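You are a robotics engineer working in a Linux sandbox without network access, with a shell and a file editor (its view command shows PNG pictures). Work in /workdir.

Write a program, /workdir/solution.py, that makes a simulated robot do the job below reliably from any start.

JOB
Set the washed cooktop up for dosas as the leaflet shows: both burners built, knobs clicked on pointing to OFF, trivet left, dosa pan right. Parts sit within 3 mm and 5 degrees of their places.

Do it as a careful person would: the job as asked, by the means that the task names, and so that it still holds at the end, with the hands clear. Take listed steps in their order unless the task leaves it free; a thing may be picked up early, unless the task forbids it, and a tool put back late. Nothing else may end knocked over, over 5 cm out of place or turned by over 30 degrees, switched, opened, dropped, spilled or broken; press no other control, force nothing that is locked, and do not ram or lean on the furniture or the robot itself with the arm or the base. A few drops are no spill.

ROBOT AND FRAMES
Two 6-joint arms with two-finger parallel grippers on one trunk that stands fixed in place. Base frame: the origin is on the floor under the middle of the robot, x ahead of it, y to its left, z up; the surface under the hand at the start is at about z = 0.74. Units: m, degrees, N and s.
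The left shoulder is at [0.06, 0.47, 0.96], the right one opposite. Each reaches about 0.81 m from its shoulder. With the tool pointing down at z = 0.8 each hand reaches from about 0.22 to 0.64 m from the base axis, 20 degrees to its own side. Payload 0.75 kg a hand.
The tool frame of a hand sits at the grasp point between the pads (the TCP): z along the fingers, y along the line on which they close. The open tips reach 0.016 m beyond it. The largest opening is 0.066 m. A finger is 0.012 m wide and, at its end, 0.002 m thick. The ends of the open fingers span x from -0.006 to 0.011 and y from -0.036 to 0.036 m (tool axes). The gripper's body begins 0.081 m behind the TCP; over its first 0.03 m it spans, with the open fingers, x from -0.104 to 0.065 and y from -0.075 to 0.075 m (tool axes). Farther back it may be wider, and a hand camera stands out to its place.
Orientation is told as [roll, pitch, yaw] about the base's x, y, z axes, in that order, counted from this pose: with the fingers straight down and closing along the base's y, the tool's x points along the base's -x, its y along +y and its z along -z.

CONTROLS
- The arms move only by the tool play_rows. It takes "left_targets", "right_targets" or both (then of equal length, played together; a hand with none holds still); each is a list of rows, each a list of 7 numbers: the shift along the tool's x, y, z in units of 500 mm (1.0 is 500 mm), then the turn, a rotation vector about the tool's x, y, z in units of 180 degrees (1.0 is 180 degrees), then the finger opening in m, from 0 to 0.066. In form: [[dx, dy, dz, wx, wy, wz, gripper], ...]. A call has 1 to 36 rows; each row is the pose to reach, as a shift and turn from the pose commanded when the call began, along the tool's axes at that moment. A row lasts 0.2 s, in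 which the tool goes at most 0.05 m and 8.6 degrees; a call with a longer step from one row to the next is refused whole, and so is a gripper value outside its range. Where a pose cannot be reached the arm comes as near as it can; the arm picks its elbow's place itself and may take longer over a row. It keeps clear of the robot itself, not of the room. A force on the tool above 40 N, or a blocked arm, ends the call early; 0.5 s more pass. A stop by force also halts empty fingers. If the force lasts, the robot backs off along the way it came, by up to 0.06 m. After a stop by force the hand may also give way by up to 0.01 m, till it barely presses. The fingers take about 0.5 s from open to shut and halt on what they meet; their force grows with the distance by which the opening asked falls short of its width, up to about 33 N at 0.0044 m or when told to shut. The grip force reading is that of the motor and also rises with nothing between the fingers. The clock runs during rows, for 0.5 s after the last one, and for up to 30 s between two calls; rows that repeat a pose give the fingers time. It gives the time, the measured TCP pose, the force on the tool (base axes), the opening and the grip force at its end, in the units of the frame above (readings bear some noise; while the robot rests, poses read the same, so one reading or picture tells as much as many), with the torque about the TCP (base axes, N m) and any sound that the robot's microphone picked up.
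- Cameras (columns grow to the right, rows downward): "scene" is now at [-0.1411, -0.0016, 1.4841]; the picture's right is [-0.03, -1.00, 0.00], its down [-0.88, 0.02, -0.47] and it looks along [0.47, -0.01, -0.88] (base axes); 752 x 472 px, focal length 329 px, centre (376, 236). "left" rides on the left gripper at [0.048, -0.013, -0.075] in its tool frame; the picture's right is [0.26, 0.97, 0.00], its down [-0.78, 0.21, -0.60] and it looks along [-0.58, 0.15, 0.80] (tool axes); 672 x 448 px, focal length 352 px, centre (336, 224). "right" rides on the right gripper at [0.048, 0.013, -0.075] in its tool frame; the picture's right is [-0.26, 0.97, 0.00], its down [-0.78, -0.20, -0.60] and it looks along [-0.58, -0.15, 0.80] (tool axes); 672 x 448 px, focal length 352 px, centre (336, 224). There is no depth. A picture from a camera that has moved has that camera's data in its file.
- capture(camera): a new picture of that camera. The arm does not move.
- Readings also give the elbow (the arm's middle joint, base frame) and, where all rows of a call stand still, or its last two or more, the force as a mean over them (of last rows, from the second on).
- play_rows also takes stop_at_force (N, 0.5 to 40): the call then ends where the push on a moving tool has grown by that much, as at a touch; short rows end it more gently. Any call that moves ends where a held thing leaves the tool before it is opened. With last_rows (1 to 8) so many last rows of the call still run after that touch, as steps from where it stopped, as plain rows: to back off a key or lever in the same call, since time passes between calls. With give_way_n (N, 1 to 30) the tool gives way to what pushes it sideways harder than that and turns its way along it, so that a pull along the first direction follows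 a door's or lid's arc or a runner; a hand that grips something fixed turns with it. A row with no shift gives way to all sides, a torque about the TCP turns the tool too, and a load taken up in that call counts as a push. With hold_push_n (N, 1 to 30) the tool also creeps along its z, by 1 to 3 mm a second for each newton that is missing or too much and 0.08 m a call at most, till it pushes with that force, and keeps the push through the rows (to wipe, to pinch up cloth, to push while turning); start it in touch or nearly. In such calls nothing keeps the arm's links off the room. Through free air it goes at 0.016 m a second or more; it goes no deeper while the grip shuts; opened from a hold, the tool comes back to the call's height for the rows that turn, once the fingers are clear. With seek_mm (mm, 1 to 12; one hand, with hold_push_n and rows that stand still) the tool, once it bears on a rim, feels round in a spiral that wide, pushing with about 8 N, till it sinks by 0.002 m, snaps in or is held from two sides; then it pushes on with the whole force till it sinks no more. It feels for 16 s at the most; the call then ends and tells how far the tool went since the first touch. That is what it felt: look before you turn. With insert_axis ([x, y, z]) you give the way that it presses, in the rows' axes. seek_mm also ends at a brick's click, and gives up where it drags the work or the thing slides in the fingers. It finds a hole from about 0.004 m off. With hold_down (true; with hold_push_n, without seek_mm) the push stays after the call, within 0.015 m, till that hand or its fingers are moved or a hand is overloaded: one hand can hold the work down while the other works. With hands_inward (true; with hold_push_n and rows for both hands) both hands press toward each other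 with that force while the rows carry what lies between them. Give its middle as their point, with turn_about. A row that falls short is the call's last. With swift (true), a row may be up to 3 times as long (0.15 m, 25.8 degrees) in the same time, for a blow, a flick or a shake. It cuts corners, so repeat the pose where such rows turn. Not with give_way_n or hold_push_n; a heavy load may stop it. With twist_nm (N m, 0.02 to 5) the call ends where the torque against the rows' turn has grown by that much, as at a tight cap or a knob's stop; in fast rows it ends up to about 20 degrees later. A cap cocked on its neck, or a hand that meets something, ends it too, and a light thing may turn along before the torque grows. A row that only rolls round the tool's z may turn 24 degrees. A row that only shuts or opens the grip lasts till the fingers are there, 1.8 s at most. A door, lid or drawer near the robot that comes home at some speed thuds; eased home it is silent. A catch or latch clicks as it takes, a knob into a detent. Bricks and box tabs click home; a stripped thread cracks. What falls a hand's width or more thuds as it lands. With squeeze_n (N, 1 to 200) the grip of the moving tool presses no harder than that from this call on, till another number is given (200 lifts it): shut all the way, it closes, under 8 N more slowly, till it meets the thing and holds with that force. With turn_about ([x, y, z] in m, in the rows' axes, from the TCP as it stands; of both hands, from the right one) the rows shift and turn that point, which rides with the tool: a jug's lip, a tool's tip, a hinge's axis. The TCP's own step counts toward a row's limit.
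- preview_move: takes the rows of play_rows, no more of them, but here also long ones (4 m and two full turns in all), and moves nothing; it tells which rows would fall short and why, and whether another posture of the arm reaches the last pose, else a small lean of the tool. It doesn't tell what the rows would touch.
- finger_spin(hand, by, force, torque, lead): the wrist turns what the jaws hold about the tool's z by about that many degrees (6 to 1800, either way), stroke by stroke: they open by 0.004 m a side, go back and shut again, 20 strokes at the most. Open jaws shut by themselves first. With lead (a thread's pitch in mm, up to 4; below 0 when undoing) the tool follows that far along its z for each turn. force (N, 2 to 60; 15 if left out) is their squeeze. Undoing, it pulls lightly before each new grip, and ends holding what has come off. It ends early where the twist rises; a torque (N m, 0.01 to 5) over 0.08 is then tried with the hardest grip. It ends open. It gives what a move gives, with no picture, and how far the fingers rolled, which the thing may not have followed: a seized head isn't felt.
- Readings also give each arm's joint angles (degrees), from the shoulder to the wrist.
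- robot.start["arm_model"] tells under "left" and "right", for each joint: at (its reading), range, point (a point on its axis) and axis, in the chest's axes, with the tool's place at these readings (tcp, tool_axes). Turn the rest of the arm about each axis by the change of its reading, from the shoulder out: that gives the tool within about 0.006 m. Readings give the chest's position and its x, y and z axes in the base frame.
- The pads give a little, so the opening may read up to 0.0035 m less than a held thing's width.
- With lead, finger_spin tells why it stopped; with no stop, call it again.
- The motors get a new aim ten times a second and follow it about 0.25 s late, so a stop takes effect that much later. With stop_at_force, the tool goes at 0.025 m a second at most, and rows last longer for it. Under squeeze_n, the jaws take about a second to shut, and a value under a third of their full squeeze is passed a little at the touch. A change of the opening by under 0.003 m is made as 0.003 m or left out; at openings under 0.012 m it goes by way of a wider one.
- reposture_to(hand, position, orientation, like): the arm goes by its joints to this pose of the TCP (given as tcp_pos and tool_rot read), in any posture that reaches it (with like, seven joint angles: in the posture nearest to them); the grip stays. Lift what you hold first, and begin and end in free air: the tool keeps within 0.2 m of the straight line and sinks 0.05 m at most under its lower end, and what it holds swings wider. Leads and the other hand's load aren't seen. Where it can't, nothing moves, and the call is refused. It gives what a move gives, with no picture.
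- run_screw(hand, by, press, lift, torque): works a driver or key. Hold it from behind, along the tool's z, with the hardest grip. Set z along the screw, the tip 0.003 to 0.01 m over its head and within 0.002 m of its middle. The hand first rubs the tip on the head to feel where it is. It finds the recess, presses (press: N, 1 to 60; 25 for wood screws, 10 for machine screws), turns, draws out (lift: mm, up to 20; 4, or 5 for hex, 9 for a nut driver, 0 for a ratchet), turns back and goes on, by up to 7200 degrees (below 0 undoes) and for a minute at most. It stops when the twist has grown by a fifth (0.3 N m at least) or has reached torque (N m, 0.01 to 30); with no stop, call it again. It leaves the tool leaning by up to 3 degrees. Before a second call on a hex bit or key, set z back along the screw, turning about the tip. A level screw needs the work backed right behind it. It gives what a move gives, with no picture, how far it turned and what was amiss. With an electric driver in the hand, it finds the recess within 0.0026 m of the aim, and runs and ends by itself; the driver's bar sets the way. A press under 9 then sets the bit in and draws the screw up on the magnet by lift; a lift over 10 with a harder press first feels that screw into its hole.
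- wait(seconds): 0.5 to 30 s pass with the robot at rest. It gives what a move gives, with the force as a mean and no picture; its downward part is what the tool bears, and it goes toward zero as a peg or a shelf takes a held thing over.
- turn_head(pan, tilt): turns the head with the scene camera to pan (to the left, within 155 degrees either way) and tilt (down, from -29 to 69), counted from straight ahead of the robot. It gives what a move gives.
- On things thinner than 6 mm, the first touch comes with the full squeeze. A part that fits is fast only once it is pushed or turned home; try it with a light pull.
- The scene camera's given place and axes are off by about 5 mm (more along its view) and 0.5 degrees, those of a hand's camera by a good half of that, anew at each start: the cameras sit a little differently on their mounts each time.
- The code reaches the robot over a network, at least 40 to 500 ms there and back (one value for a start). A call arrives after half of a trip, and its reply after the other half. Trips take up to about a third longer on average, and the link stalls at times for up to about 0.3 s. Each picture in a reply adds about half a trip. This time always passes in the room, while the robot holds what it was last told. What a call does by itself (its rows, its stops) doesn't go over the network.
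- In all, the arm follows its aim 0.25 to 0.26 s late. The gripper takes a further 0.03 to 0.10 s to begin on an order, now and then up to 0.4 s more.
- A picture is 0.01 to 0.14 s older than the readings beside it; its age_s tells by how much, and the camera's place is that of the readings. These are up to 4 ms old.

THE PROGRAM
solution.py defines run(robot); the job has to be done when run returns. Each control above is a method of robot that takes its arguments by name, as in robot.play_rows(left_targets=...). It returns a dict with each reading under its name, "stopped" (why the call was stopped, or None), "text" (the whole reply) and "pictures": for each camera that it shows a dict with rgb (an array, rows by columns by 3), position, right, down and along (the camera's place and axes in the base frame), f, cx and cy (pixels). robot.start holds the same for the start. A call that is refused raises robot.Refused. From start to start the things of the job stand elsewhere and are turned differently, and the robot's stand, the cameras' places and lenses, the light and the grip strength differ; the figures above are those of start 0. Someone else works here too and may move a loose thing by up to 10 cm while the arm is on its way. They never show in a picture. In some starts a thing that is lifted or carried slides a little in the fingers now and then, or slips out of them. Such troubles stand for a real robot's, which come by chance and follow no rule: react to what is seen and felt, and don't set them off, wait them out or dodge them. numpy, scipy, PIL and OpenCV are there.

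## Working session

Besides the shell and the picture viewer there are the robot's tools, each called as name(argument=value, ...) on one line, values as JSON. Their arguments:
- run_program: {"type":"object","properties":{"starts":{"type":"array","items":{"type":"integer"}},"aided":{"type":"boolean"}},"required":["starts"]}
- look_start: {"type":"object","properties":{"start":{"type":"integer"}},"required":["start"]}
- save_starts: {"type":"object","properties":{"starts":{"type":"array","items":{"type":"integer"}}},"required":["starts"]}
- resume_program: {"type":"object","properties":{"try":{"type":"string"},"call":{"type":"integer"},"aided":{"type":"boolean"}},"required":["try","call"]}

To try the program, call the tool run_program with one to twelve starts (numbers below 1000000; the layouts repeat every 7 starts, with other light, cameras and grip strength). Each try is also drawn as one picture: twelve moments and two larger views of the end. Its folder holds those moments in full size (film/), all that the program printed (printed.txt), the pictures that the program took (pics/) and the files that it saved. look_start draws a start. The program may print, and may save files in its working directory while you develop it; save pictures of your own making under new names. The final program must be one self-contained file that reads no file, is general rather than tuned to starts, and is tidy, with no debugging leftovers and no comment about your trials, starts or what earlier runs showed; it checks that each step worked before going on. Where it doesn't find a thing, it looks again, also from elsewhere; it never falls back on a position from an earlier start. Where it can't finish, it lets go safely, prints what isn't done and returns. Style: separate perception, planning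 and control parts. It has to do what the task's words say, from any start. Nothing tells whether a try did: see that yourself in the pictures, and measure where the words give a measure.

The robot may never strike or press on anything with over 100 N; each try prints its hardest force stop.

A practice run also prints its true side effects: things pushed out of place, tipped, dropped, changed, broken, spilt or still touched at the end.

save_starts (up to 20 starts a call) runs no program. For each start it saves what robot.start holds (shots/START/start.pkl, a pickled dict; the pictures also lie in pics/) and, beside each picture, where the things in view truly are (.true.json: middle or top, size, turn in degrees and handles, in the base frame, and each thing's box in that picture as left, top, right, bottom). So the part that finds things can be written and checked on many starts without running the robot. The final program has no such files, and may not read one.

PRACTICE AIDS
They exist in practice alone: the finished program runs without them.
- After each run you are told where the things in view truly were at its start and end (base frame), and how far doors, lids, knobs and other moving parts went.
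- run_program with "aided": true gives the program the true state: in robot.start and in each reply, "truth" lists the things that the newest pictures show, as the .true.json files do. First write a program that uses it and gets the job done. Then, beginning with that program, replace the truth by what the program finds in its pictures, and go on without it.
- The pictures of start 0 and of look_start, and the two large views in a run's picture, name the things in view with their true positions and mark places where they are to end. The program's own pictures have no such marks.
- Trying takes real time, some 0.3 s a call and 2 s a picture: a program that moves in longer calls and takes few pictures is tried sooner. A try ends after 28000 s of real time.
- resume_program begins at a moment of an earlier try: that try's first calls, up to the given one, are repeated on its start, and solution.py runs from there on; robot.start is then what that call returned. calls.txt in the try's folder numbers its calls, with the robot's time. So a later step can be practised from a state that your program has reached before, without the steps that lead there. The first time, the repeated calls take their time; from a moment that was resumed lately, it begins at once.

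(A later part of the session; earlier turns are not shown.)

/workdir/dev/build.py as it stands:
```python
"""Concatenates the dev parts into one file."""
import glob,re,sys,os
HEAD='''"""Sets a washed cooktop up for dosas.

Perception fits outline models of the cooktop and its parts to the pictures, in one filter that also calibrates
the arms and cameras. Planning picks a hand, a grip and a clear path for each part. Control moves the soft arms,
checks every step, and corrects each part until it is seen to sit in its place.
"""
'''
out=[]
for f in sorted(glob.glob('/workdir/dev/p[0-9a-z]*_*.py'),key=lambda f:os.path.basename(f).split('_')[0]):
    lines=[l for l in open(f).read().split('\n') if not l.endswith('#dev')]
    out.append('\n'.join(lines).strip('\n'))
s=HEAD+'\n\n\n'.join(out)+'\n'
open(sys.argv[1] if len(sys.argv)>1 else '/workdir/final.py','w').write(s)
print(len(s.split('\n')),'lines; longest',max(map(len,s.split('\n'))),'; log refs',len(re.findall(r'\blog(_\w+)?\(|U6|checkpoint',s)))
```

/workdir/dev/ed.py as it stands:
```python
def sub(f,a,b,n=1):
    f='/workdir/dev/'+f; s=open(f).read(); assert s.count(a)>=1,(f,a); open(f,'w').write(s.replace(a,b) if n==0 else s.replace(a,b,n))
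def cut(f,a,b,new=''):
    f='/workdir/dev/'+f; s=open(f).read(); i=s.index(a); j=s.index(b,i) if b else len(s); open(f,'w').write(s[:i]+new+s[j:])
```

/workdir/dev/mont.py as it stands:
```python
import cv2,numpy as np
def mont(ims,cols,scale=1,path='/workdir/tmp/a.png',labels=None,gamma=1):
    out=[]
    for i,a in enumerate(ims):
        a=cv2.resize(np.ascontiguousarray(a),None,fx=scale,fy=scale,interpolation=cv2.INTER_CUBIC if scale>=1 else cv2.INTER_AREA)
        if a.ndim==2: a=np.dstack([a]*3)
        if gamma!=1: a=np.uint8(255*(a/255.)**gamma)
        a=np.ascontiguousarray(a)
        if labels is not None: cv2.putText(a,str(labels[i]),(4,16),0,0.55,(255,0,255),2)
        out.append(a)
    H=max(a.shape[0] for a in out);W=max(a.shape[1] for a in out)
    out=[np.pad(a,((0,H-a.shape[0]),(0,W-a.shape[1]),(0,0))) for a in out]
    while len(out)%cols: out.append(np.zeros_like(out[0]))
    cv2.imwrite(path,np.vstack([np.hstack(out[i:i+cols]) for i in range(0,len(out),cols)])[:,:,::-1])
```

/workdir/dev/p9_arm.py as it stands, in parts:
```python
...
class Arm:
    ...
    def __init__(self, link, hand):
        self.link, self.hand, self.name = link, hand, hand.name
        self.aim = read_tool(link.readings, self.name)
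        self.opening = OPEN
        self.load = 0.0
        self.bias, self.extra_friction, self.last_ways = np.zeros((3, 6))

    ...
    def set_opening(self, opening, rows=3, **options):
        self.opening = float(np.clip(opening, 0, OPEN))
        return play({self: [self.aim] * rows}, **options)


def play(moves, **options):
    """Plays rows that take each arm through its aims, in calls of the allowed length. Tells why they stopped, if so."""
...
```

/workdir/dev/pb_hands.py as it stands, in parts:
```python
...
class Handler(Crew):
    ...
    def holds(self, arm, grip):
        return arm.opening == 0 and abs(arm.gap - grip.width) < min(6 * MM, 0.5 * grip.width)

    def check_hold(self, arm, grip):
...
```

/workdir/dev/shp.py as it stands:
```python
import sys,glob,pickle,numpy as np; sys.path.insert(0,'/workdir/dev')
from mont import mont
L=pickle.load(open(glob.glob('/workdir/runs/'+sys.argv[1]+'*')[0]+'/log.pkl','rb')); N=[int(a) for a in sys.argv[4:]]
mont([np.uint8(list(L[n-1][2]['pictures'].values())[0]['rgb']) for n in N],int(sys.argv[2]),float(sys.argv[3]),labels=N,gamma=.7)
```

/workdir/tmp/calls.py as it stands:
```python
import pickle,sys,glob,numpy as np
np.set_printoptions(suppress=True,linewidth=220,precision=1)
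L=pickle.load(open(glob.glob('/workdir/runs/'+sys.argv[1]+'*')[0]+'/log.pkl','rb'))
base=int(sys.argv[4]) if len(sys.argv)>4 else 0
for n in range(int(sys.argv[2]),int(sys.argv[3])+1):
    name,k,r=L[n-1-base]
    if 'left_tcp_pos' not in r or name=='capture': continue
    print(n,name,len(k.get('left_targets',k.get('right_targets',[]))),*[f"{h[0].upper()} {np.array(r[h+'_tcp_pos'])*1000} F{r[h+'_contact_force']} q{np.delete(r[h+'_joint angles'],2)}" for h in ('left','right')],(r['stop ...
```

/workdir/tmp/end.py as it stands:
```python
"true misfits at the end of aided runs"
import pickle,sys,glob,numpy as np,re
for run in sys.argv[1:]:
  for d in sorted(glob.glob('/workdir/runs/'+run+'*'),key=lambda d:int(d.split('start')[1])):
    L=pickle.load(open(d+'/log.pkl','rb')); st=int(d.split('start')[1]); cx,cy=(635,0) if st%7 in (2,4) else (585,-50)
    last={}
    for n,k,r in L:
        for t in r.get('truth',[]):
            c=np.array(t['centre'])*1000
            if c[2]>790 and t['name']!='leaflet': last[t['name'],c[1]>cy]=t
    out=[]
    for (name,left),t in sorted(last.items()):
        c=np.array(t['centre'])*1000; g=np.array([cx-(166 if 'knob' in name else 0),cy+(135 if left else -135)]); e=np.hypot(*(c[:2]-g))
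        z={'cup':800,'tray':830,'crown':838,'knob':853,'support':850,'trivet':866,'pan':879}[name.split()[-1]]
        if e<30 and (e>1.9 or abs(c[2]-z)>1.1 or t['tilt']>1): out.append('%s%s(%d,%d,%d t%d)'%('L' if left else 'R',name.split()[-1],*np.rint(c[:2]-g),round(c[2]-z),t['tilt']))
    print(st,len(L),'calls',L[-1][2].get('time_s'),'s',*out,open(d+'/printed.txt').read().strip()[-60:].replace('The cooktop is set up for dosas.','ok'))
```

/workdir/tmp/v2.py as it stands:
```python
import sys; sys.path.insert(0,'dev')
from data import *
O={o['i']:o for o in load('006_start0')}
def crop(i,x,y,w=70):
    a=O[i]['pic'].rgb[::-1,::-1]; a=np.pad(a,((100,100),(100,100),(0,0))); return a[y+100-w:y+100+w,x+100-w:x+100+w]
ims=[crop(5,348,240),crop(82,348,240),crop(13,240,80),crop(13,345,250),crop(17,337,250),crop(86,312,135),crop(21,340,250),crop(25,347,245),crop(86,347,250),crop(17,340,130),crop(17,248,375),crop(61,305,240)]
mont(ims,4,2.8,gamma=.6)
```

run_program(starts=[37,38,39,40,41,42,43,44], aided=true)

```text
start 37: the program ran to its end; ended at 1255 s after 466 calls; force stops 0; side effects: none; picture: runs/072_start37/film.png
truly, at the start (base frame, m): burner cup middle [0.385, 0.119, 0.776], turned -100.0 degrees; washed drip tray middle [0.328, 0.26, 0.747], turned -88.0 degrees; brass burner crown middle [0.384, -0.092, 0.748], turned -91.0 degrees; washed pan support middle [0.646, 0.378, 0.755], turned -80.0 degrees; burner cup middle [0.39, 0.034, 0.776], turned -87.0 degrees; washed drip tray middle [0.327, -0.429, 0.747], turned -85.0 degrees; brass burner crown middle [0.261, -0.017, 0.748], turned -84.0 degrees; washed pan support middle [0.396, 0.511, 0.755], turned -36.0 degrees; washed trivet middle [0.314, -0.242, 0.745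], turned -110.0 degrees; washed dosa pan middle [0.644, -0.43, 0.753], turned -12.0 degrees; cooktop knob middle [0.3, 0.107, 0.756], turned -21.0 degrees; cooktop knob middle [0.289, -0.121, 0.756], turned -160.0 degrees
truly, at the end (base frame, m): burner cup middle [0.635, 0.135, 0.8], turned -130.0 degrees; washed drip tray middle [0.636, 0.135, 0.83], turned 61.0 degrees; washed pan support middle [0.636, -0.134, 0.85], turned -135.0 degrees; washed drip tray middle [0.635, -0.134, 0.83], turned -36.0 degrees; brass burner crown middle [0.635, 0.135, 0.838], turned 25.0 degrees; washed pan support middle [0.636, 0.134, 0.85], turned 135.0 degrees; washed trivet middle [0.634, 0.136, 0.866], turned -90.0 degrees; washed dosa pan middle [0.636, -0.134, 0.879], turned -66.0 degrees; cooktop knob middle [0.469, 0.135, 0.853], turned -90.0 degrees; cooktop knob middle [0.469, -0.135, 0.853], turned -91.0 degrees
The cooktop is set up for dosas.

start 38: the program ran to its end; ended at 1176 s after 466 calls; force stops 1, the hardest at 40 N; side effects: none; picture: runs/072_start38/film.png
truly, at the start (base frame, m): burner cup middle [0.32, 0.06, 0.776], turned -89.0 degrees; washed drip tray middle [0.28, 0.222, 0.747], turned -91.0 degrees; brass burner crown middle [0.354, -0.118, 0.748], turned -124.0 degrees; washed pan support middle [0.704, 0.391, 0.755], turned -58.0 degrees; burner cup middle [0.351, -0.016, 0.777], turned -91.0 degrees; washed drip tray middle [0.287, -0.525, 0.747], turned -97.0 degrees; brass burner crown middle [0.229, -0.074, 0.748], turned -80.0 degrees; washed pan support middle [0.37, 0.474, 0.755], turned -35.0 degrees; washed trivet middle [0.28, -0.293, 0.745], turned -90.0 degrees; washed dosa pan middle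 [0.615, -0.484, 0.753], turned -16.0 degrees; cooktop knob middle [0.237, 0.041, 0.756], turned -27.0 degrees; cooktop knob middle [0.232, -0.176, 0.756], turned -172.0 degrees
truly, at the end (base frame, m): burner cup middle [0.585, 0.085, 0.8], turned -109.0 degrees; washed drip tray middle [0.586, 0.085, 0.83], turned -147.0 degrees; washed pan support middle [0.584, -0.186, 0.85], turned -45.0 degrees; washed drip tray middle [0.584, -0.185, 0.83], turned 72.0 degrees; brass burner crown middle [0.584, 0.085, 0.838], turned 37.0 degrees; washed pan support middle [0.584, 0.084, 0.85], turned 135.0 degrees; washed trivet middle [0.586, 0.086, 0.866], turned -90.0 degrees; washed dosa pan middle [0.586, -0.183, 0.879], turned -65.0 degrees; cooktop knob middle [0.419, 0.085, 0.853], turned -90.0 degrees; cooktop knob middle [0.419, -0.185, 0.853], turned -90.0 degrees
The cooktop is set up for dosas.

start 39: the program ran to its end; ended at 1117 s after 459 calls; force stops 0; side effects: none; picture: runs/072_start39/film.png
truly, at the start (base frame, m): burner cup middle [0.372, 0.129, 0.776], turned -101.0 degrees; washed drip tray middle [0.322, 0.268, 0.747], turned -90.0 degrees; brass burner crown middle [0.375, -0.067, 0.748], turned -125.0 degrees; washed pan support middle [0.702, 0.396, 0.755], turned -62.0 degrees; burner cup middle [0.375, 0.034, 0.776], turned -85.0 degrees; washed drip tray middle [0.336, -0.459, 0.747], turned -90.0 degrees; brass burner crown middle [0.288, -0.023, 0.748], turned -95.0 degrees; washed pan support middle [0.4, 0.527, 0.755], turned -42.0 degrees; washed trivet middle [0.293, -0.246, 0.745], turned -95.0 degrees; washed dosa pan middle [0.648, -0.463, 0.753], turned 7.0 degrees; cooktop knob middle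 [0.291, 0.063, 0.756], turned -36.0 degrees; cooktop knob middle [0.272, -0.107, 0.756], turned -175.0 degrees
truly, at the end (base frame, m): burner cup middle [0.635, 0.135, 0.8], turned -131.0 degrees; washed drip tray middle [0.636, 0.134, 0.83], turned 59.0 degrees; washed pan support middle [0.635, -0.134, 0.85], turned -135.0 degrees; washed drip tray middle [0.635, -0.134, 0.83], turned -17.0 degrees; brass burner crown middle [0.635, 0.134, 0.838], turned -42.0 degrees; washed pan support middle [0.636, 0.134, 0.85], turned 135.0 degrees; washed trivet middle [0.637, 0.135, 0.866], turned -90.0 degrees; washed dosa pan middle [0.637, -0.136, 0.879], turned -65.0 degrees; cooktop knob middle [0.469, 0.135, 0.853], turned -90.0 degrees; cooktop knob middle [0.469, -0.135, 0.853], turned -90.0 degrees
The cooktop is set up for dosas.

start 40: the program ran to its end; ended at 1145 s after 438 calls; force stops 0; side effects: none; picture: runs/072_start40/film.png
truly, at the start (base frame, m): burner cup middle [0.348, 0.085, 0.776], turned -108.0 degrees; washed drip tray middle [0.288, 0.23, 0.747], turned -90.0 degrees; brass burner crown middle [0.341, -0.128, 0.748], turned -126.0 degrees; washed pan support middle [0.613, 0.321, 0.755], turned -93.0 degrees; burner cup middle [0.327, -0.003, 0.776], turned -108.0 degrees; washed drip tray middle [0.299, -0.509, 0.747], turned -105.0 degrees; brass burner crown middle [0.226, -0.068, 0.748], turned -88.0 degrees; washed pan support middle [0.345, 0.455, 0.755], turned -40.0 degrees; washed trivet middle [0.281, -0.291, 0.745], turned -87.0 degrees; washed dosa pan middle [0.624, -0.47, 0.753], turned -6.0 degrees; cooktop knob middle [0.219, 0.051, 0.756], turned -21.0 degrees; cooktop knob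 middle [0.247, -0.145, 0.756], turned 176.0 degrees
truly, at the end (base frame, m): burner cup middle [0.585, 0.085, 0.8], turned -147.0 degrees; washed drip tray middle [0.585, 0.085, 0.83], turned -54.0 degrees; washed pan support middle [0.585, -0.185, 0.85], turned -45.0 degrees; washed drip tray middle [0.586, -0.187, 0.83], turned -65.0 degrees; brass burner crown middle [0.585, 0.085, 0.838], turned 33.0 degrees; washed pan support middle [0.585, 0.084, 0.85], turned 135.0 degrees; washed trivet middle [0.585, 0.085, 0.866], turned -89.0 degrees; washed dosa pan middle [0.584, -0.184, 0.879], turned -65.0 degrees; cooktop knob middle [0.419, 0.085, 0.853], turned -90.0 degrees; cooktop knob middle [0.419, -0.185, 0.853], turned -90.0 degrees
The cooktop is set up for dosas.

start 41: the program ran to its end; ended at 1370 s after 515 calls; force stops 0; side effects: none; picture: runs/072_start41/film.png
truly, at the start (base frame, m): burner cup middle [0.317, 0.074, 0.776], turned -100.0 degrees; washed drip tray middle [0.285, 0.223, 0.747], turned -89.0 degrees; brass burner crown middle [0.335, -0.155, 0.748], turned -97.0 degrees; washed pan support middle [0.674, 0.35, 0.755], turned -76.0 degrees; burner cup middle [0.337, -0.024, 0.776], turned -91.0 degrees; washed drip tray middle [0.31, -0.475, 0.747], turned -91.0 degrees; brass burner crown middle [0.25, -0.068, 0.748], turned -85.0 degrees; washed pan support middle [0.378, 0.457, 0.755], turned -51.0 degrees; washed trivet middle [0.244, -0.286, 0.745], turned -89.0 degrees; washed dosa pan middle [0.652, -0.515, 0.753], turned 23.0 degrees; cooktop knob middle [0.232, 0.055, 0.756], turned -71.0 degrees; cooktop knob middle [0.241, -0.171, 0.756], turned -179.0 degrees
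truly, at the end (base frame, m): burner cup middle [0.586, 0.085, 0.8], turned -140.0 degrees; washed drip tray middle [0.586, 0.085, 0.83], turned -59.0 degrees; washed pan support middle [0.585, -0.186, 0.85], turned -45.0 degrees; washed drip tray middle [0.585, -0.186, 0.83], turned 77.0 degrees; brass burner crown middle [0.586, 0.084, 0.838], turned 4.0 degrees; washed pan support middle [0.586, 0.084, 0.85], turned 135.0 degrees; washed trivet middle [0.586, 0.085, 0.866], turned -90.0 degrees; washed dosa pan middle [0.587, -0.186, 0.879], turned -65.0 degrees; cooktop knob middle [0.419, 0.085, 0.853], turned -90.0 degrees; cooktop knob middle [0.419, -0.185, 0.853], turned -90.0 degrees
The cooktop is set up for dosas.

start 42: the program ran to its end; ended at 1134 s after 471 calls; force stops 0; side effects: none; picture: runs/072_start42/film.png
truly, at the start (base frame, m): burner cup middle [0.351, 0.064, 0.777], turned -77.0 degrees; washed drip tray middle [0.29, 0.222, 0.747], turned -92.0 degrees; brass burner crown middle [0.352, -0.121, 0.748], turned -120.0 degrees; washed pan support middle [0.586, 0.337, 0.755], turned -59.0 degrees; burner cup middle [0.34, -0.023, 0.776], turned -108.0 degrees; washed drip tray middle [0.32, -0.55, 0.747], turned -99.0 degrees; brass burner crown middle [0.257, -0.075, 0.748], turned -92.0 degrees; washed pan support middle [0.412, 0.473, 0.755], turned -39.0 degrees; washed trivet middle [0.291, -0.299, 0.745], turned -61.0 degrees; washed dosa pan middle [0.672, -0.513, 0.753], turned 2.0 degrees; cooktop knob middle [0.249, 0.061, 0.756], turned -30.0 degrees; cooktop knob middle [0.232, -0.158, 0.756], turned -165.0 degrees
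truly, at the end (base frame, m): burner cup middle [0.585, 0.085, 0.8], turned -128.0 degrees; washed drip tray middle [0.585, 0.085, 0.83], turned -69.0 degrees; washed pan support middle [0.584, -0.185, 0.85], turned 45.0 degrees; washed drip tray middle [0.584, -0.185, 0.83], turned 108.0 degrees; brass burner crown middle [0.585, 0.084, 0.838], turned -24.0 degrees; washed pan support middle [0.586, 0.084, 0.85], turned 136.0 degrees; washed trivet middle [0.585, 0.086, 0.866], turned -90.0 degrees; washed dosa pan middle [0.585, -0.185, 0.879], turned -65.0 degrees; cooktop knob middle [0.419, 0.085, 0.853], turned -90.0 degrees; cooktop knob middle [0.419, -0.185, 0.853], turned -90.0 degrees
The cooktop is set up for dosas.

start 43: the program ran to its end; ended at 1209 s after 479 calls; force stops 0; side effects: none; picture: runs/072_start43/film.png
truly, at the start (base frame, m): burner cup middle [0.344, 0.085, 0.776], turned -83.0 degrees; washed drip tray middle [0.288, 0.223, 0.747], turned -90.0 degrees; brass burner crown middle [0.353, -0.101, 0.748], turned -107.0 degrees; washed pan support middle [0.608, 0.325, 0.755], turned -50.0 degrees; burner cup middle [0.347, -0.003, 0.776], turned -85.0 degrees; washed drip tray middle [0.308, -0.495, 0.747], turned -98.0 degrees; brass burner crown middle [0.241, -0.068, 0.748], turned -107.0 degrees; washed pan support middle [0.329, 0.466, 0.755], turned -42.0 degrees; washed trivet middle [0.339, -0.311, 0.745], turned -91.0 degrees; washed dosa pan middle [0.62, -0.458, 0.753], turned -3.0 degrees; cooktop knob middle [0.235, 0.076, 0.756], turned -50.0 degrees; cooktop knob middle [0.351, -0.191, 0.756], turned -138.0 degrees
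truly, at the end (base frame, m): burner cup middle [0.585, 0.085, 0.8], turned -123.0 degrees; washed drip tray middle [0.585, 0.086, 0.83], turned -67.0 degrees; washed pan support middle [0.585, -0.185, 0.85], turned 45.0 degrees; washed drip tray middle [0.584, -0.185, 0.83], turned 59.0 degrees; brass burner crown middle [0.586, 0.084, 0.838], turned 12.0 degrees; washed pan support middle [0.585, 0.085, 0.85], turned 135.0 degrees; washed trivet middle [0.586, 0.085, 0.866], turned -90.0 degrees; washed dosa pan middle [0.586, -0.185, 0.879], turned -65.0 degrees; cooktop knob middle [0.419, 0.085, 0.853], turned -90.0 degrees; cooktop knob middle [0.419, -0.185, 0.853], turned -90.0 degrees
The cooktop is set up for dosas.

start 44: the program ran to its end; ended at 1165 s after 485 calls; force stops 0; side effects: none; picture: runs/072_start44/film.png
truly, at the start (base frame, m): burner cup middle [0.385, 0.119, 0.776], turned -100.0 degrees; washed drip tray middle [0.328, 0.26, 0.747], turned -88.0 degrees; brass burner crown middle [0.384, -0.092, 0.748], turned -91.0 degrees; washed pan support middle [0.646, 0.378, 0.755], turned -80.0 degrees; burner cup middle [0.39, 0.034, 0.776], turned -87.0 degrees; washed drip tray middle [0.327, -0.429, 0.747], turned -85.0 degrees; brass burner crown middle [0.261, -0.017, 0.748], turned -84.0 degrees; washed pan support middle [0.396, 0.511, 0.755], turned -36.0 degrees; washed trivet middle [0.314, -0.242, 0.745], turned -110.0 degrees; washed dosa pan middle [0.644, -0.43, 0.753], turned -12.0 degrees; cooktop knob middle [0.3, 0.107, 0.756], turned -21.0 degrees; cooktop knob middle [0.289, -0.121, 0.756], turned -160.0 degrees
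truly, at the end (base frame, m): burner cup middle [0.635, 0.135, 0.8], turned -130.0 degrees; washed drip tray middle [0.636, 0.134, 0.83], turned 58.0 degrees; washed pan support middle [0.636, -0.135, 0.85], turned -135.0 degrees; washed drip tray middle [0.635, -0.135, 0.83], turned -56.0 degrees; brass burner crown middle [0.635, 0.135, 0.838], turned 20.0 degrees; washed pan support middle [0.636, 0.134, 0.85], turned 135.0 degrees; washed trivet middle [0.636, 0.136, 0.866], turned -89.0 degrees; washed dosa pan middle [0.637, -0.136, 0.879], turned -66.0 degrees; cooktop knob middle [0.469, 0.135, 0.853], turned -90.0 degrees; cooktop knob middle [0.469, -0.135, 0.853], turned -91.0 degrees
The cooktop is set up for dosas.
```

```bash
cd /workdir; python3 tmp/end.py 072; dev/ls_ 072 10 170; python3 dev/build.py /workdir/versions/v2.py; cp versions/v2.py final.py; for d in runs/072*; do grep -h "MISFIT.*pan \[" $d/log.txt | grep dosa | tail -1; grep -h "TRUTH left Pan" $d/log.txt | tail -1 | cut -c1-100; done
```

```text
37 466 calls 1255.3 s ok
38 466 calls 1176.2 s Rpan(1,2,0 t0) ok
39 459 calls 1117.0 s Rpan(2,-1,0 t0) Ltrivet(2,0,0 t0) ok
40 438 calls 1145.2 s Rtray(1,-2,0 t0) ok
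41 515 calls 1369.5 s Rpan(2,-1,0 t0) ok
42 471 calls 1134.1 s ok
43 479 calls 1208.6 s ok
44 485 calls 1164.7 s Rpan(2,-1,0 t0) ok
== 072_start37: 17 moves: left tray x4; right tray x3; 
[217 610s] MISSING knob [298.5  104.83 743.55]
[217 610s] SETBACK the knob is not where it was
== 072_start38: 15 moves: right knob  x2; 
[95 271s] STOP play_rows stopped in row 16 (left hand): the force on the tool passed its limit at 40 N (the readings are from after the stop); the commanded pose is now t
[96 272s] SETBACK in put stopped in row 16 (left hand): the force on the tool passed its limit at 40 N (the readings are from after the stop); the commanded pose is now t
[97 273s] SETBACK stopped in row 16 (left hand): the force on the tool passed its limit at 40 N (the readings are from after the stop); the commanded pose is now the meas
[98 276s] MISSING drip tray [306.19 146.7  834.23]
== 072_start39: 14 moves: left tray x3; 
== 072_start40: 15 moves: left tray x3; 
== 072_start41: 16 moves: right tray x4; right dosa pan x2; 
[66 209s] MISSING burner cup [336.11 -22.77 742.04]
[66 209s] SETBACK the burner cup is not where it was
[233 662s] WIDER knob 0
== 072_start42: 15 moves: left tray x3; right tray x3; 
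== 072_start43: 15 moves: left tray x3; right knob  x2; right dosa pan x2; 
== 072_start44: 16 moves: left tray x4; right tray x3; right support x2; 
2735 lines; longest 131 ; log refs 0
[462 1237s] MISFIT right dosa pan [-0.58  0.79  0.47] lean 0.285 yaw -0.588
[462 1237s] TRUTH left Pan [ 636. -134.  879.] z [866. 892.] yaw -66 tilt 0 | est-true [-3.55 -4.64 
[462 1158s] MISFIT right dosa pan [-1.21  1.72  0.51] lean 0.496 yaw -0.503
[462 1158s] TRUTH left Pan [ 586. -183.  879.] z [866. 892.] yaw -65 tilt 0 | est-true [-1.92 -0.07 
[455 1100s] MISFIT right dosa pan [1.26 1.2  0.41] lean 0.277 yaw -0.131
[455 1100s] TRUTH left Pan [ 637. -136.  879.] z [866. 892.] yaw -65 tilt 0 | est-true [0.04 3.04 2.
[434 1127s] MISFIT right dosa pan [-1.35  0.09 -0.03] lean 0.415 yaw 0.164
[434 1127s] TRUTH left Pan [ 584. -184.  879.] z [866. 892.] yaw -65 tilt 0 | est-true [-0.14 -2.29 
[511 1351s] MISFIT right dosa pan [1.77 1.66 0.41] lean 0.46 yaw -0.447
[511 1351s] TRUTH left Pan [ 587. -186.  879.] z [866. 892.] yaw -65 tilt 0 | est-true [-1.12 -0.   
[467 1117s] MISFIT right dosa pan [0.05 0.76 0.46] lean 0.467 yaw -0.324
[467 1117s] TRUTH left Pan [ 585. -185.  879.] z [866. 892.] yaw -65 tilt 0 | est-true [ 9.11 -0.28 
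[475 1191s] MISFIT right dosa pan [0.71 1.44 0.36] lean 0.566 yaw -0.128
[475 1191s] TRUTH left Pan [ 586. -185.  879.] z [866. 892.] yaw -65 tilt 0 | est-true [-3.97 -2.62 
[481 1147s] MISFIT right dosa pan [1.55 1.28 0.1 ] lean 0.277 yaw -0.578
[481 1147s] TRUTH left Pan [ 637. -136.  879.] z [866. 892.] yaw -66 tilt 0 | est-true [-3.54 -2.88 
```

```bash
cd /workdir; grep -v "settle\|sighting" runs/072_start38/log.txt | awk -F'[][ ]' '($2>=84 && $2<=104)' | cut -c1-230; python3 tmp/calls.py 072_start38 93 98 | cut -c1-900
```

```text
[84 244s]   short [ 0.18  0.38 -0.21  0.31 -0.26 -0.04] [ 1  1  1  1 -1 -1] bias [-0.04 -0.16  0.04 -0.12 -0.03 -0.1 ] fr [ 0.05 -0.05  0.01 -0.1   0.06 -0.12]
[85 244s]   fit left drip tray  OK sup 0.572 len 369 sur 2.95 [ 1.39 -0.39 -3.75  0.29 -0.55  0.03] sd [0.15 0.18 0.3  0.26 0.25 0.18]
[86 248s]   short [ 0.01 -0.08 -0.08  0.02 -0.06  0.04] [ 1  1  1  1 -1  1] bias [-0.   -0.08 -0.   -0.06 -0.08 -0.11] fr [ 0.07 -0.01 -0.01 -0.07  0.09 -0.12]
[87 248s]   fit left drip tray  OK sup 0.651 len 244 sur 1.59 [-0.04 -0.05  0.93  0.14 -0.09  0.  ] sd [0.15 0.15 0.18 0.21 0.17 0.19]
[87 248s] TRUTH before Tray [280. 222. 747.] z [740. 754.] yaw -91 tilt 0 | est-true [ 0.6  -0.7  -1.38] dyaw 0 lean 0.671
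[88 251s] at grip [-1.03  0.1  -1.02  0.16 -0.1   0.29] dz 1.11
[90 255s] rock from [-1.23 -5.23 -0.88  0.45  0.23  0.5 ] 40.7
[91 261s] rocked [-1.27 -4.23 -3.23  0.69  0.06  0.68] 42.3
[92 263s] gap 42.1 27.9
[92 263s] aside [ 6.08 34.47 12.  ]
[93 267s]   short [ 0.03  0.07  0.31 -0.31  0.12  0.37] [-1 -1 -1  1  1 -1] bias [-0.   -0.1  -0.02 -0.06 -0.1  -0.11] fr [ 0.07 -0.02 -0.02 -0.07  0.09 -0.11]
[94 267s]   fit left drip tray held OK sup 0.473 len 134 sur 2.02 [-0.1   0.76 -0.47  5.2   2.71 -0.2 ] sd [0.51 0.28 1.06 0.58 0.72 1.24]
[94 267s] gap 37.8 in hand [-0.12  0.75 -0.47  5.2   2.71 -0.2 ] [0.0, -0.8, -0.4]
[94 267s] INHAND lifted true [  3.36 -65.5    4.63] est [  2.69 -63.51 -14.08]
[94 267s] TRUTH lifted Tray [284. 252. 777.] z [712. 841.] yaw -88 tilt 27 | est-true [-4.61 -2.56 16.62] dyaw 0 lean 6.42
[95 271s] STOP play_rows stopped in row 16 (left hand): the force on the tool passed its limit at 40 N (the readings are from after the stop); the commanded pose is now the measured one
[96 272s] SETBACK in put stopped in row 16 (left hand): the force on the tool passed its limit at 40 N (the readings are from after the stop); the commanded pose is now the measured one 9.7
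[97 273s] SETBACK stopped in row 16 (left hand): the force on the tool passed its limit at 40 N (the readings are from after the stop); the commanded pose is now the measured one
[98 276s] MISSING drip tray [306.19 146.7  834.23]
[100 280s]   short [ 0.16  0.14 -0.12 -0.1   0.08  0.08] [ 1 -1 -1  1  1 -1] bias [0. 0. 0. 0. 0. 0.] fr [ 0.07 -0.03 -0.05 -0.1   0.11 -0.15]
[101 284s]   short [ 0.02 -0.04 -0.11 -0.01  0.07 -0.18] [-1  1 -1  1  1 -1] bias [ 0.03  0.03 -0.02 -0.02  0.02  0.02] fr [ 0.08 -0.04 -0.04 -0.11  0.11 -0.16]
[102 284s]   fit left cooktop  OK sup 0.908 len 165 sur 0.759 [ 0.12 -0.02  0.88 -0.03 -0.07 -0.  ] sd [0.28 0.3  0.46 0.13 0.11 0.09]
[102 284s]   fit left drip tray  OK sup 0.628 len 593 sur 0.687 [-0.03 -0.01  0.84 -0.08  0.17  0.  ] sd [0.09 0.09 0.19 0.34 0.35 0.11]
[102 284s] found Tray [286.29 165.84 741.34] 0.000899 0.168 2.09 False
[102 284s] ===== left drip tray left  tilt 5 32.2 w 43 cost 8.32 goal [  0.  135.  -10.9] 0
[103 289s]   short [-0.04  0.03  0.04  0.05  0.08  0.02] [-1 -1  1 -1 -1  1] bias [ 0.04  0.02 -0.04 -0.02  0.03 -0.02] fr [ 0.08 -0.05 -0.03 -0.11  0.12 -0.14]
[104 289s]   fit left drip tray  OK sup 0.559 len 370 sur 2.15 [ 1.19 -0.12 -0.82 -0.04  0.27  0.06] sd [0.17 0.11 0.25 0.21 0.22 0.17]
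93 play_rows 15 L [338.9 271.6 806.3] F[0.0, -0.8, -0.4] q[ 48.1  13.9 132.3 -47.1  30.8  19.1] R [ 278.6 -520.3 1080.5] F[1.2, 0.4, 0.3] q[-11.9 -25.2 110.7  -1.2  94.7 -11.2] 
95 play_rows 26 L [383.1 188.5 881. ] F[-7.7, -4.2, 7.1] q[ 50.3  15.1 109.5 -28.3  46.5  -0.3] R [ 278.6 -520.4 1080.5] F[0.6, -0.5, 0.7] q[-11.9 -25.2 110.7  -1.2  94.7 -11.2] stopped in row 16 (l
96 reposture_to 0 L [372.5 181.3 881.8] F[-7.9, -1.2, 7.4] q[ 52.   14.7 109.7 -27.9  47.3  -1.1] R [ 278.6 -520.4 1080.5] F[0.6, -0.1, 0.8] q[-11.9 -25.2 110.7  -1.2  94.7 -11.2] 
97 wait 0 L [371.6 180.6 882. ] F[-8.4, -1.0, 7.0] q[ 52.2  14.7 109.7 -27.9  47.3  -1.1] R [ 278.6 -520.4 1080.5] F[0.3, -0.4, 0.3] q[-11.9 -25.2 110.7  -1.2  94.7 -11.2] 
98 play_rows 12 L [366.9 165.4 852.2] F[-4.9, -1.9, 12.5] q[ 53.8  18.3 111.4 -31.3  40.7   3. ] R [ 278.5 -520.4 1080.4] F[0.8, 0.6, -0.1] q[-11.9 -25.2 110.8  -1.2  94.7 -11.2] 
```

```bash
cd /workdir; cat > tmp/traygap.py <<'E'
import re,glob,sys
for run in sys.argv[1:]:
  for d in sorted(glob.glob('/workdir/runs/'+run+'*')):
    L=open(d+'/log.txt').read().split('=====')
    for b in L[1:]:
        h=b.split('\n')[0]
        if 'tray' not in h or 'adjust' in h: continue
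        g=lambda p:(re.findall(p,b)+[''])[0]
        print(d[-11:],h.split()[0][0],h.split()[3][0],g(r'tilt (\S+)'),'from',g(r'rock from \[\s*\S+\s+(\S+)'),g(r'rock from \[.*\] (\S+)'),'rocked',g(r'rocked \[.*\] (\S+)'),'gap',g(r'\] gap (\S+) \d'),'|',*['%s rx %s'%(a,c.split()[3]) for a,c in re.findall(r'gap (\S+) in hand \[([^\]]*)\]',b)],'sup',g(r'tray held \S+ sup (\S+)'),'true',g(r'TRUTH lifted.*tilt (\d+)'),'est',g(r'TRUTH lifted.*lean (\S+)'),g('(SETBACK.{25})'))
E
python3 tmp/traygap.py 064 066 072
```

```text
064_start20 l l 5 from 2.93 41.1 rocked 41.8 gap 41.6 | 41.4 rx 4.65 41.1 rx 4.89 sup 0.687 true 7 est 6.6 
064_start20 r r 0 from 1.51 40.9 rocked 42.5 gap 42.2 | 42.2 rx 1.52 42 rx 0.14 sup 0.488 true 6 est 5.96 
064_start21 l l 5 from 1.6 40.1 rocked 41.6 gap 41.4 | 41.3 rx 0.42 41.3 rx 0.59 sup 0.537 true 7 est 6.75 
064_start21 r r 0 from 3.29 41.8 rocked 42 gap 41.7 | 41.4 rx 0.61 41.4 rx 1.1 sup 0.708 true 6 est 6.2 
064_start22 l l 5 from -3.44 40.5 rocked 42.2 gap 42 | 42 rx 4.92 42 rx 5.16 sup 0.546 true 6 est 5.88 
064_start22 r r 0 from   rocked  gap  | sup  true  est  SETBACK the drip tray is not whe
064_start22 r r 10 from 0.29 40.5 rocked 40.9 gap 40.7 | 40.7 rx 0.73 40.7 rx 0.37 sup 0.629 true 7 est 5.47 
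064_start23 l l 0 from 0.15 41.4 rocked 43.1 gap 42.9 | 42.9 rx -0.68 42.9 rx -0.58 sup 0.656 true 6 est 4.83 
064_start23 r r 0 from 2.5 41.1 rocked 42.9 gap 42.7 | 42.9 rx -0.24 42.9 rx -0.11 42.7 rx -0.11 sup 0.688 true 5 est 5.06 SETBACK in put the hand is block
064_start24 l l 5 from -0.93 40.3 rocked 41.8 gap 41.5 | 41.5 rx 2.97 41 rx 2.35 sup 0.685 true 6 est 5.21 
064_start24 r r 0 from 0.22 41 rocked 41.8 gap 41.5 | 41.5 rx 0.27 41.3 rx -0.42 sup 0.667 true 6 est 5.27 
064_start25 l l 0 from -0.34 41.4 rocked 42.8 gap 42.6 | 42.6 rx 1.4 42 rx 1.56 sup 0.573 true 6 est 7.23 
064_start25 r r 0 from 4.94 39.8 rocked 41.4 gap 41.2 | 41.2 rx 0.39 41.2 rx 0.53 sup 0.696 true 6 est 5.39 
064_start26 l l 5 from 1.87 40.6 rocked 42.8 gap 42.6 | 42.6 rx 6.73 42.6 rx 5.32 sup 0.661 true 6 est 7.5 
064_start26 r r 0 from 2.85 40.3 rocked 41.2 gap 40.9 | 40.9 rx -0.09 40.3 rx -0.25 sup 0.668 true 6 est 5.55 
064_start27 l l 5 from 0.5 40.8 rocked 42 gap 41.8 | 41.8 rx 4.89 41.8 rx 4.87 sup 0.732 true 6 est 5.95 
064_start27 r r 0 from -5.23 39.8 rocked 40.8 gap 40.8 | 40.8 rx -0.14 40.8 rx -0.34 sup 0.755 true 6 est 5.57 
066_start20 l l 5 from 3.77 40.7 rocked 42.5 gap 42.2 | 42.2 rx 4.71 42.2 rx 5.14 sup 0.707 true 6 est 5.95 
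066_start20 r r 0 from -2.44 39.8 rocked 40.9 gap 40.7 | 40.7 rx -0.02 40.7 rx -0.25 sup 0.713 true 7 est 6.11 
066_start21 l l 5 from 1.95 40.1 rocked 41.4 gap 41.3 | 41.1 rx 1.01 41.1 rx 1.23 sup 0.514 true 8 est 6.93 
066_start21 r r 0 from 5.1 41.8 rocked 41.6 gap 41.4 | 41 rx 0.58 40.5 rx -0.67 sup 0.72 true 7 est 6.56 
066_start30 l l 0 from 1.29 41.4 rocked 43.2 gap 43 | 43 rx -0.49 43 rx -0.35 sup 0.634 true 6 est 5.08 
066_start30 r r 0 from 1.73 41.6 rocked 42.8 gap 42.6 | 42.6 rx -0.06 42.6 rx 0.09 sup 0.572 true 6 est 5.83 
066_start31 l l 5 from 3.12 40.3 rocked 42.1 gap 41.9 | 41.9 rx 5.76 41.8 rx 6.3 sup 0.637 true 7 est 6.48 
066_start31 r r 0 from -0.65 40.9 rocked 41.4 gap 41.2 | 41.2 rx 0.18 sup 0.72 true 6 est 5.6 SETBACK in put stopped in row 9 
066_start31 r r 0 from -0.68 41.2 rocked 43.2 gap 43 | 43 rx 0.34 sup 0.736 true 6 est 6.15 SETBACK in put stopped in row 7 
066_start31 r r 0 from -0.17 41.4 rocked 42.5 gap 42.5 | 42.5 rx 0.14 42.5 rx 0.3 sup 0.739 true 7 est 6.78 
066_start32 l l 0 from 2.28 41.3 rocked 42.7 gap 42.6 | 42.6 rx 0.44 42.6 rx 0.16 sup 0.517 true 6 est 5.75 
066_start32 r r 0 from 0.08 41.1 rocked 42.6 gap 42.4 | 42.4 rx 0.56 42.4 rx 0.59 sup 0.702 true 7 est 7 
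066_start33 l l 5 from 1.68 41 rocked 42.5 gap 42.3 | 42.3 rx 4.03 42.3 rx 4.24 sup 0.692 true 6 est 6.11 
066_start33 r r 0 from 2.47 41.2 rocked 43 gap 42.8 | 42.8 rx 0.38 42.8 rx 0.17 sup 0.734 true 6 est 5.25 
066_start35 l l 5 from   rocked  gap  | sup  true  est  SETBACK the drip tray is not whe
066_start35 l l 0 from 6.4 39.9 rocked 40.8 gap 40.8 | 40.8 rx 0.11 40.8 rx 0.6 sup 0.584 true 6 est 4.91 
066_start35 r r 0 from 3.59 42 rocked 42 gap 41.7 | 41.7 rx -1.03 41.1 rx -0.6 sup 0.688 true 7 est 7.09 
066_start36 l l 5 from -0.84 40.6 rocked 42.3 gap 42.1 | 42.1 rx 4.64 42.1 rx 4.84 sup 0.606 true 6 est 5.98 
066_start36 r r 0 from -1.25 40.7 rocked 41.9 gap 41.7 | 41.7 rx -0.11 41.7 rx -0.28 sup 0.7 true 7 est 5.94 
072_start37 l l 0 from 1.44 41.2 rocked 43.2 gap 43 | 43 rx 1.18 43 rx 0.08 sup 0.56 true 6 est 6.76 
072_start37 r r 0 from 2.05 41.8 rocked 42.8 gap 42.5 | 42.7 rx 0.43 42.7 rx 0.62 sup 0.695 true 6 est 6.05 
072_start38 l l 5 from -5.23 40.7 rocked 42.3 gap 42.1 | 37.8 rx 5.2 sup 0.473 true 27 est 6.42 SETBACK in put stopped in row 16
072_start38 l l 5 from 0.34 41.1 rocked 41.5 gap 41.3 | 41.3 rx 2.91 41.3 rx 2.96 sup 0.571 true 6 est 5.27 
072_start38 r r 0 from -0.17 41 rocked 41.7 gap 41.5 | 41.5 rx 0.43 41.5 rx 0.18 sup 0.731 true 6 est 5.61 
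072_start39 l l 0 from 1.57 41.6 rocked 42.9 gap 42.6 | 42.9 rx -0.52 42.9 rx -0.39 sup 0.615 true 6 est 4.88 
072_start39 r r 0 from 3.78 41.3 rocked 42.6 gap 42.2 | 42.6 rx 0.75 42.6 rx 0.72 sup 0.671 true 6 est 6.45 
072_start40 l l 5 from 0.56 40.8 rocked 42.1 gap 41.9 | 41.9 rx 2.18 41.9 rx 1.83 sup 0.497 true 6 est 5.95 
072_start40 r r 0 from 3.45 40.6 rocked 41.6 gap 41.3 | 41.3 rx 0.25 41.3 rx 0.08 sup 0.693 true 6 est 5.37 
072_start41 l l 5 from 2.57 40.8 rocked 42.3 gap 42 | 41.7 rx 4.4 41.7 rx 4.6 sup 0.754 true 7 est 6.66 
072_start41 r r 0 from 1.58 39.9 rocked 41.1 gap 40.8 | 40.8 rx 0.07 40.8 rx -0.11 sup 0.748 true 6 est 5.51 
072_start42 l l 5 from -5.99 40.5 rocked 42.2 gap 42.1 | 42.1 rx 5.64 41.9 rx 4.6 sup 0.543 true 6 est 4.75 
072_start42 r r 0 from 3.78 41.8 rocked 42.1 gap 41.9 | 41.9 rx -1.47 41.9 rx 0.46 sup 0.727 true 6 est 7.15 
072_start43 l l 5 from -3.96 40.5 rocked 42.2 gap 41.9 | 42.1 rx 4.89 41.9 rx 5.26 sup 0.493 true 6 est 4.12 
072_start43 r r 0 from 0.24 40.3 rocked 41.8 gap 41.4 | 41.4 rx -0.25 41.4 rx -0.48 sup 0.703 true 6 est 5.8 
072_start44 l l 0 from 1.79 41.5 rocked 43.2 gap 42.9 | 42.9 rx 1.02 42 rx 1.14 sup 0.567 true 6 est 6.57 
072_start44 r r 0 from 1.37 41.5 rocked 42.9 gap 42.6 | 42.6 rx -0.18 42.6 rx 1.07 sup 0.627 true 6 est 5.6 
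```

```bash
cd /workdir; python3 dev/shp.py 072_start38 2 1 87 94
```

```text
(no output)
```

View /workdir/tmp/a.png

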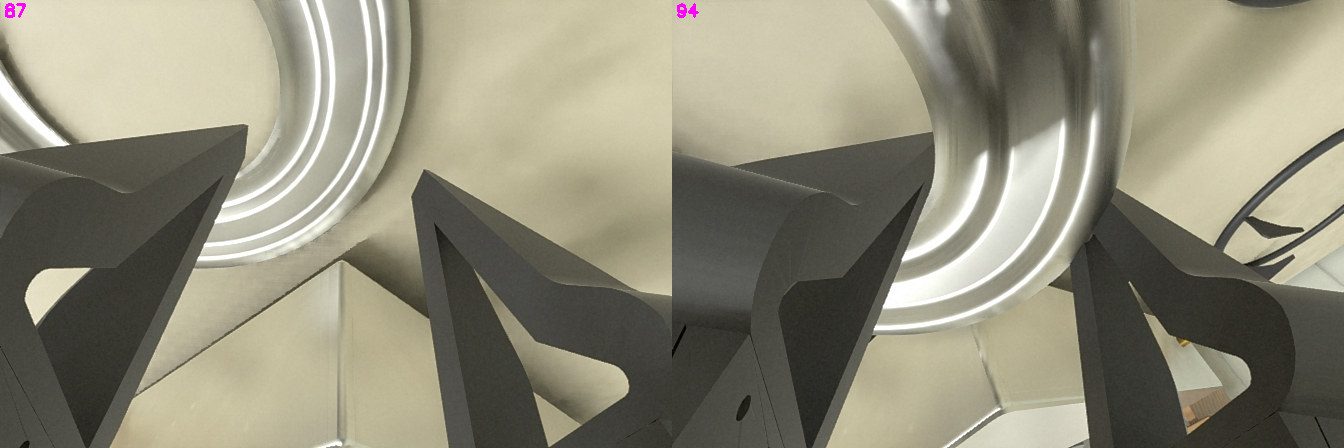

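```bash
cd /workdir; cat > tmp/gaps.py <<'E'
import re,glob,sys,collections,numpy as np
D=collections.defaultdict(list)
for run in sys.argv[1:]:
  for d in sorted(glob.glob('/workdir/runs/'+run+'*')):
    for b in open(d+'/log.txt').read().split('=====')[1:]:
        h=b.split('\n')[0]; g0=re.findall(r'\] gap (\S+) \d',b); g=re.findall(r'gap (\S+) in hand',b)
        if g0 and g: D[h.split()[1:3][0 if h.split()[1] in('knob','trivet') else 1]].append((round(min(map(float,g))-float(g0[0]),1),float(g0[0]),d[-11:]))
for k,v in D.items():
    v.sort(); print(k,len(v),v[:7],v[-1],np.percentile([x[1] for x in v],[0,50,100]))
E
python3 tmp/gaps.py 060 061 062 063 064 066 072; grep -h "SETBACK" runs/06[0-6]*/log.txt runs/072*/log.txt | cut -d' ' -f3- | cut -c1-60 | sed 's/row [0-9]*//' | sort | uniq -c | sort -rn
```

```text
cup 60 [(-0.6, 57.1, '066_start33'), (-0.3, 57.1, '063_start15'), (-0.2, 56.8, '064_start25'), (-0.2, 56.9, '072_start37'), (-0.2, 57.0, '064_start21'), (0.0, 56.3, '064_start20'), (0.0, 56.3, '064_start21')] (0.0, 57.2, '072_start38') [56.3  56.85 57.2 ]
tray 63 [(-4.3, 42.1, '072_start38'), (-0.9, 41.4, '066_start21'), (-0.9, 42.9, '072_start44'), (-0.6, 40.9, '064_start26'), (-0.6, 41.7, '066_start35'), (-0.6, 42.6, '064_start25'), (-0.5, 41.5, '064_start24')] (0.4, 42.2, '072_start39') [40.5 42.  43.2]
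crown 60 [(-1.1, 57.1, '064_start25'), (-1.0, 56.5, '064_start24'), (-0.8, 57.1, '072_start44'), (-0.8, 57.3, '064_start24'), (-0.6, 56.1, '072_start38'), (-0.3, 57.1, '072_start39'), (-0.3, 57.4, '072_start44')] (0.0, 57.4, '072_start42') [55.4 57.  57.4]
knob 63 [(-0.9, 40.1, '066_start31'), (-0.5, 40.5, '064_start24'), (-0.2, 40.3, '072_start38'), (0.0, 12.0, '064_start24'), (0.0, 12.1, '064_start22'), (0.0, 12.1, '064_start23'), (0.0, 12.2, '063_start14')] (0.0, 42.9, '072_start43') [12.  12.3 42.9]
support 87 [(-1.5, 53.8, '064_start27'), (-1.1, 54.0, '064_start26'), (-0.9, 53.4, '066_start21'), (-0.9, 54.0, '066_start35'), (-0.8, 53.8, '066_start21'), (-0.4, 54.1, '063_start15'), (-0.4, 54.1, '063_start17')] (1.1, 53.8, '072_start37') [53.  53.9 54.2]
trivet 58 [(-0.1, 16.3, '066_start32'), (0.0, 16.1, '066_start30'), (0.0, 16.2, '063_start14'), (0.0, 16.2, '063_start14'), (0.0, 16.2, '064_start25'), (0.0, 16.2, '064_start25'), (0.0, 16.2, '064_start26')] (0.0, 16.6, '063_start19') [16.1 16.3 16.6]
     13 SETBACK the knob is not where it was
      3 SETBACK the hand is blocked
      3 SETBACK the drip tray is not where it was
      3 SETBACK stopped in  (right hand): the held thing left t
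      3 SETBACK in put the knob doesn't go onto its spindle 12.3
      2 SETBACK the burner cup is not where it was
      2 SETBACK stopped in  (left hand): the held thing left th
      2 SETBACK in put stopped in  (right hand): the held thing
      1 SETBACK the knob doesn't go onto its place
      1 SETBACK the dosa pan is not where it was
      1 SETBACK stopped in  (left hand): the force on the tool
      1 SETBACK in put the hand is blocked 42.9
      1 SETBACK in put the hand is blocked 12.3
      1 SETBACK in put stopped in  (left hand): the force on t
      1 SETBACK in put a pose is out of reach 24.4
      1 SETBACK a pose is out of reach
```

```bash
cd /workdir/dev; python3 - <<'E'
from ed import *
sub('p9_arm.py','''        self.opening = OPEN
        self.load = 0.0
''','''        self.opening, self.first_gap = OPEN, OPEN
        self.load = 0.0
''')
sub('p9_arm.py','''        return play({self: [self.aim] * rows}, **options)
''','''        play({self: [self.aim] * rows}, **options)
        self.first_gap = self.gap
''')
sub('pb_hands.py','''        return arm.opening == 0 and abs(arm.gap - grip.width) < min(6 * MM, 0.5 * grip.width)
''','''        """Whether the fingers are shut on the part, and it hasn't swung round between them since."""
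        fits = abs(arm.gap - grip.width) < min(6 * MM, 0.5 * grip.width)
        return arm.opening == 0 and fits and arm.gap > arm.first_gap - 2.5 * MM
''')
E
grep -n "= .*set_opening\|return .*set_opening" p*.py; cd ..; for f in runs/06[0-6]*/log.txt runs/072*/log.txt; do grep -h "MISSING knob\|found knob\|knob  BAD" $f | awk -v f=$f '/BAD/{b=$0} /MISSING/{m=1; print f; print b; print; next} /found/&&m{print; m=0}' | cut -c1-130; done
```

```text
runs/064_start21/log.txt

[312 809s] MISSING knob [422.3   72.62 853.78]
[323 845s] found knob [424.6   71.12 835.99] 4.2 1.59
runs/064_start21/log.txt
[325 854s]   fit left knob  BAD sup 0.326 len 121 sur 0.788 [-6.39 -1.67  0.07  0.02  0.25 -1.66] sd [0.26 0.18 1.09 0.47 1.02 0.7
[325 854s] MISSING knob [424.6   71.12 835.99]
[334 886s] found knob [424.67  71.07 835.79] 4.05 1.6
runs/064_start21/log.txt
[336 895s]   fit left knob  BAD sup 0.364 len 118 sur 1.62 [-5.99 -1.83 -0.57  1.35  0.22 -4.73] sd [0.26 0.22 1.11 0.47 0.99 0.78
[336 895s] MISSING knob [424.67  71.07 835.79]
[345 926s] found knob [424.74  71.03 835.71] 3.96 1.61
runs/064_start21/log.txt
[347 936s]   fit left knob  BAD sup 0.364 len 120 sur 1.68 [-6.1  -1.8  -0.66  1.42  0.2  -4.72] sd [0.34 0.28 1.26 0.46 0.88 0.77
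[347 936s] MISSING knob [424.74  71.03 835.71]
[356 966s] found knob [424.68  70.98 835.71] 4.08 1.59
runs/064_start21/log.txt
[358 975s]   fit left knob  BAD sup 0.374 len 120 sur 1.62 [-6.19 -1.64 -0.47  0.91  0.13 -8.63] sd [0.26 0.23 1.16 0.58 0.99 1.37
[358 975s] MISSING knob [424.68  70.98 835.71]
[367 1006s] found knob [424.67  70.96 835.69] 4.13 1.59
runs/064_start21/log.txt
[369 1014s]   fit left knob  BAD sup 0.318 len 120 sur 0.965 [-5.89 -1.63  0.06  0.61  0.27 -2.47] sd [0.29 0.22 1.21 0.51 1.02 0.
[369 1014s] MISSING knob [424.67  70.96 835.69]
[378 1045s] found knob [424.67  70.95 835.68] 4.1 1.59
runs/064_start21/log.txt
[380 1055s]   fit left knob  BAD sup 0.356 len 119 sur 1.61 [-6.16 -1.76 -0.87  1.25  0.11 -5.05] sd [0.25 0.23 1.12 0.47 0.88 0.8
[380 1055s] MISSING knob [424.67  70.95 835.68]
[389 1085s] found knob [424.68  70.92 835.67] 4.18 1.6
runs/064_start21/log.txt
[391 1094s]   fit left knob  BAD sup 0.3 len 118 sur 0.863 [-6.15 -1.61 -0.08  0.35  0.24 -2.36] sd [0.33 0.24 1.26 0.53 0.98 0.76
[391 1094s] MISSING knob [424.68  70.92 835.67]
[400 1124s] found knob [424.74  70.91 835.64] 3.98 1.6
runs/064_start21/log.txt
[402 1133s]   fit left knob  BAD sup 0.382 len 119 sur 1.54 [-6.02 -1.78 -0.36  1.3   0.08 -4.62] sd [0.25 0.2  1.02 0.42 0.91 0.8
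[402 1133s] MISSING knob [424.74  70.91 835.64]
[411 1163s] found knob [424.79  70.9  835.59] 3.95 1.6
runs/064_start21/log.txt
[413 1172s]   fit left knob  BAD sup 0.311 len 121 sur 1.24 [-5.97 -1.94 -0.43  0.9   0.19 -3.73] sd [0.3  0.23 1.14 0.52 1.03 0.8
[413 1172s] MISSING knob [424.79  70.9  835.59]
[422 1203s] found knob [424.75  70.88 835.54] 4 1.6
runs/064_start21/log.txt
[424 1212s]   fit left knob  BAD sup 0.369 len 121 sur 1.62 [-5.19 -2.1  -0.32  1.46  0.11 -4.59] sd [0.25 0.23 1.09 0.43 0.99 0.8
[424 1212s] MISSING knob [424.75  70.88 835.54]
[433 1243s] found knob [424.71  70.82 835.55] 4.3 1.59
runs/064_start21/log.txt
[435 1252s]   fit left knob  BAD sup 0.399 len 121 sur 1.79 [-6.2  -2.09 -1.3   1.23  0.3  -6.29] sd [0.26 0.23 1.08 0.45 0.94 0.8
[435 1252s] MISSING knob [424.71  70.82 835.55]
runs/064_start24/log.txt
[229 648s]   fit left knob  BAD sup 0.0117 len 121 sur 0.856 [ 2.81 -7.06  0.03  0.05  0.02 -0.91] sd [0.75 0.64 1.15 0.99 1.01 4.
[229 648s] MISSING knob [234.57  40.83 741.03]
[231 656s] found knob [202.3   -1.95 741.13] 55.6 1.73
runs/064_start26/log.txt

[308 804s] MISSING knob [222.43  50.8  782.56]
[313 820s] found knob [218.39  42.34 742.63] 26.3 1.53
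runs/072_start37/log.txt
[217 610s]   fit left knob  BAD sup 0.00276 len 136 sur 0.182 [-1.36 -0.88  0.01  0.01 -0.   -0.17] sd [1.84 0.93 1.17 1.   1.04 3
[217 610s] MISSING knob [298.5  104.83 743.55]
```

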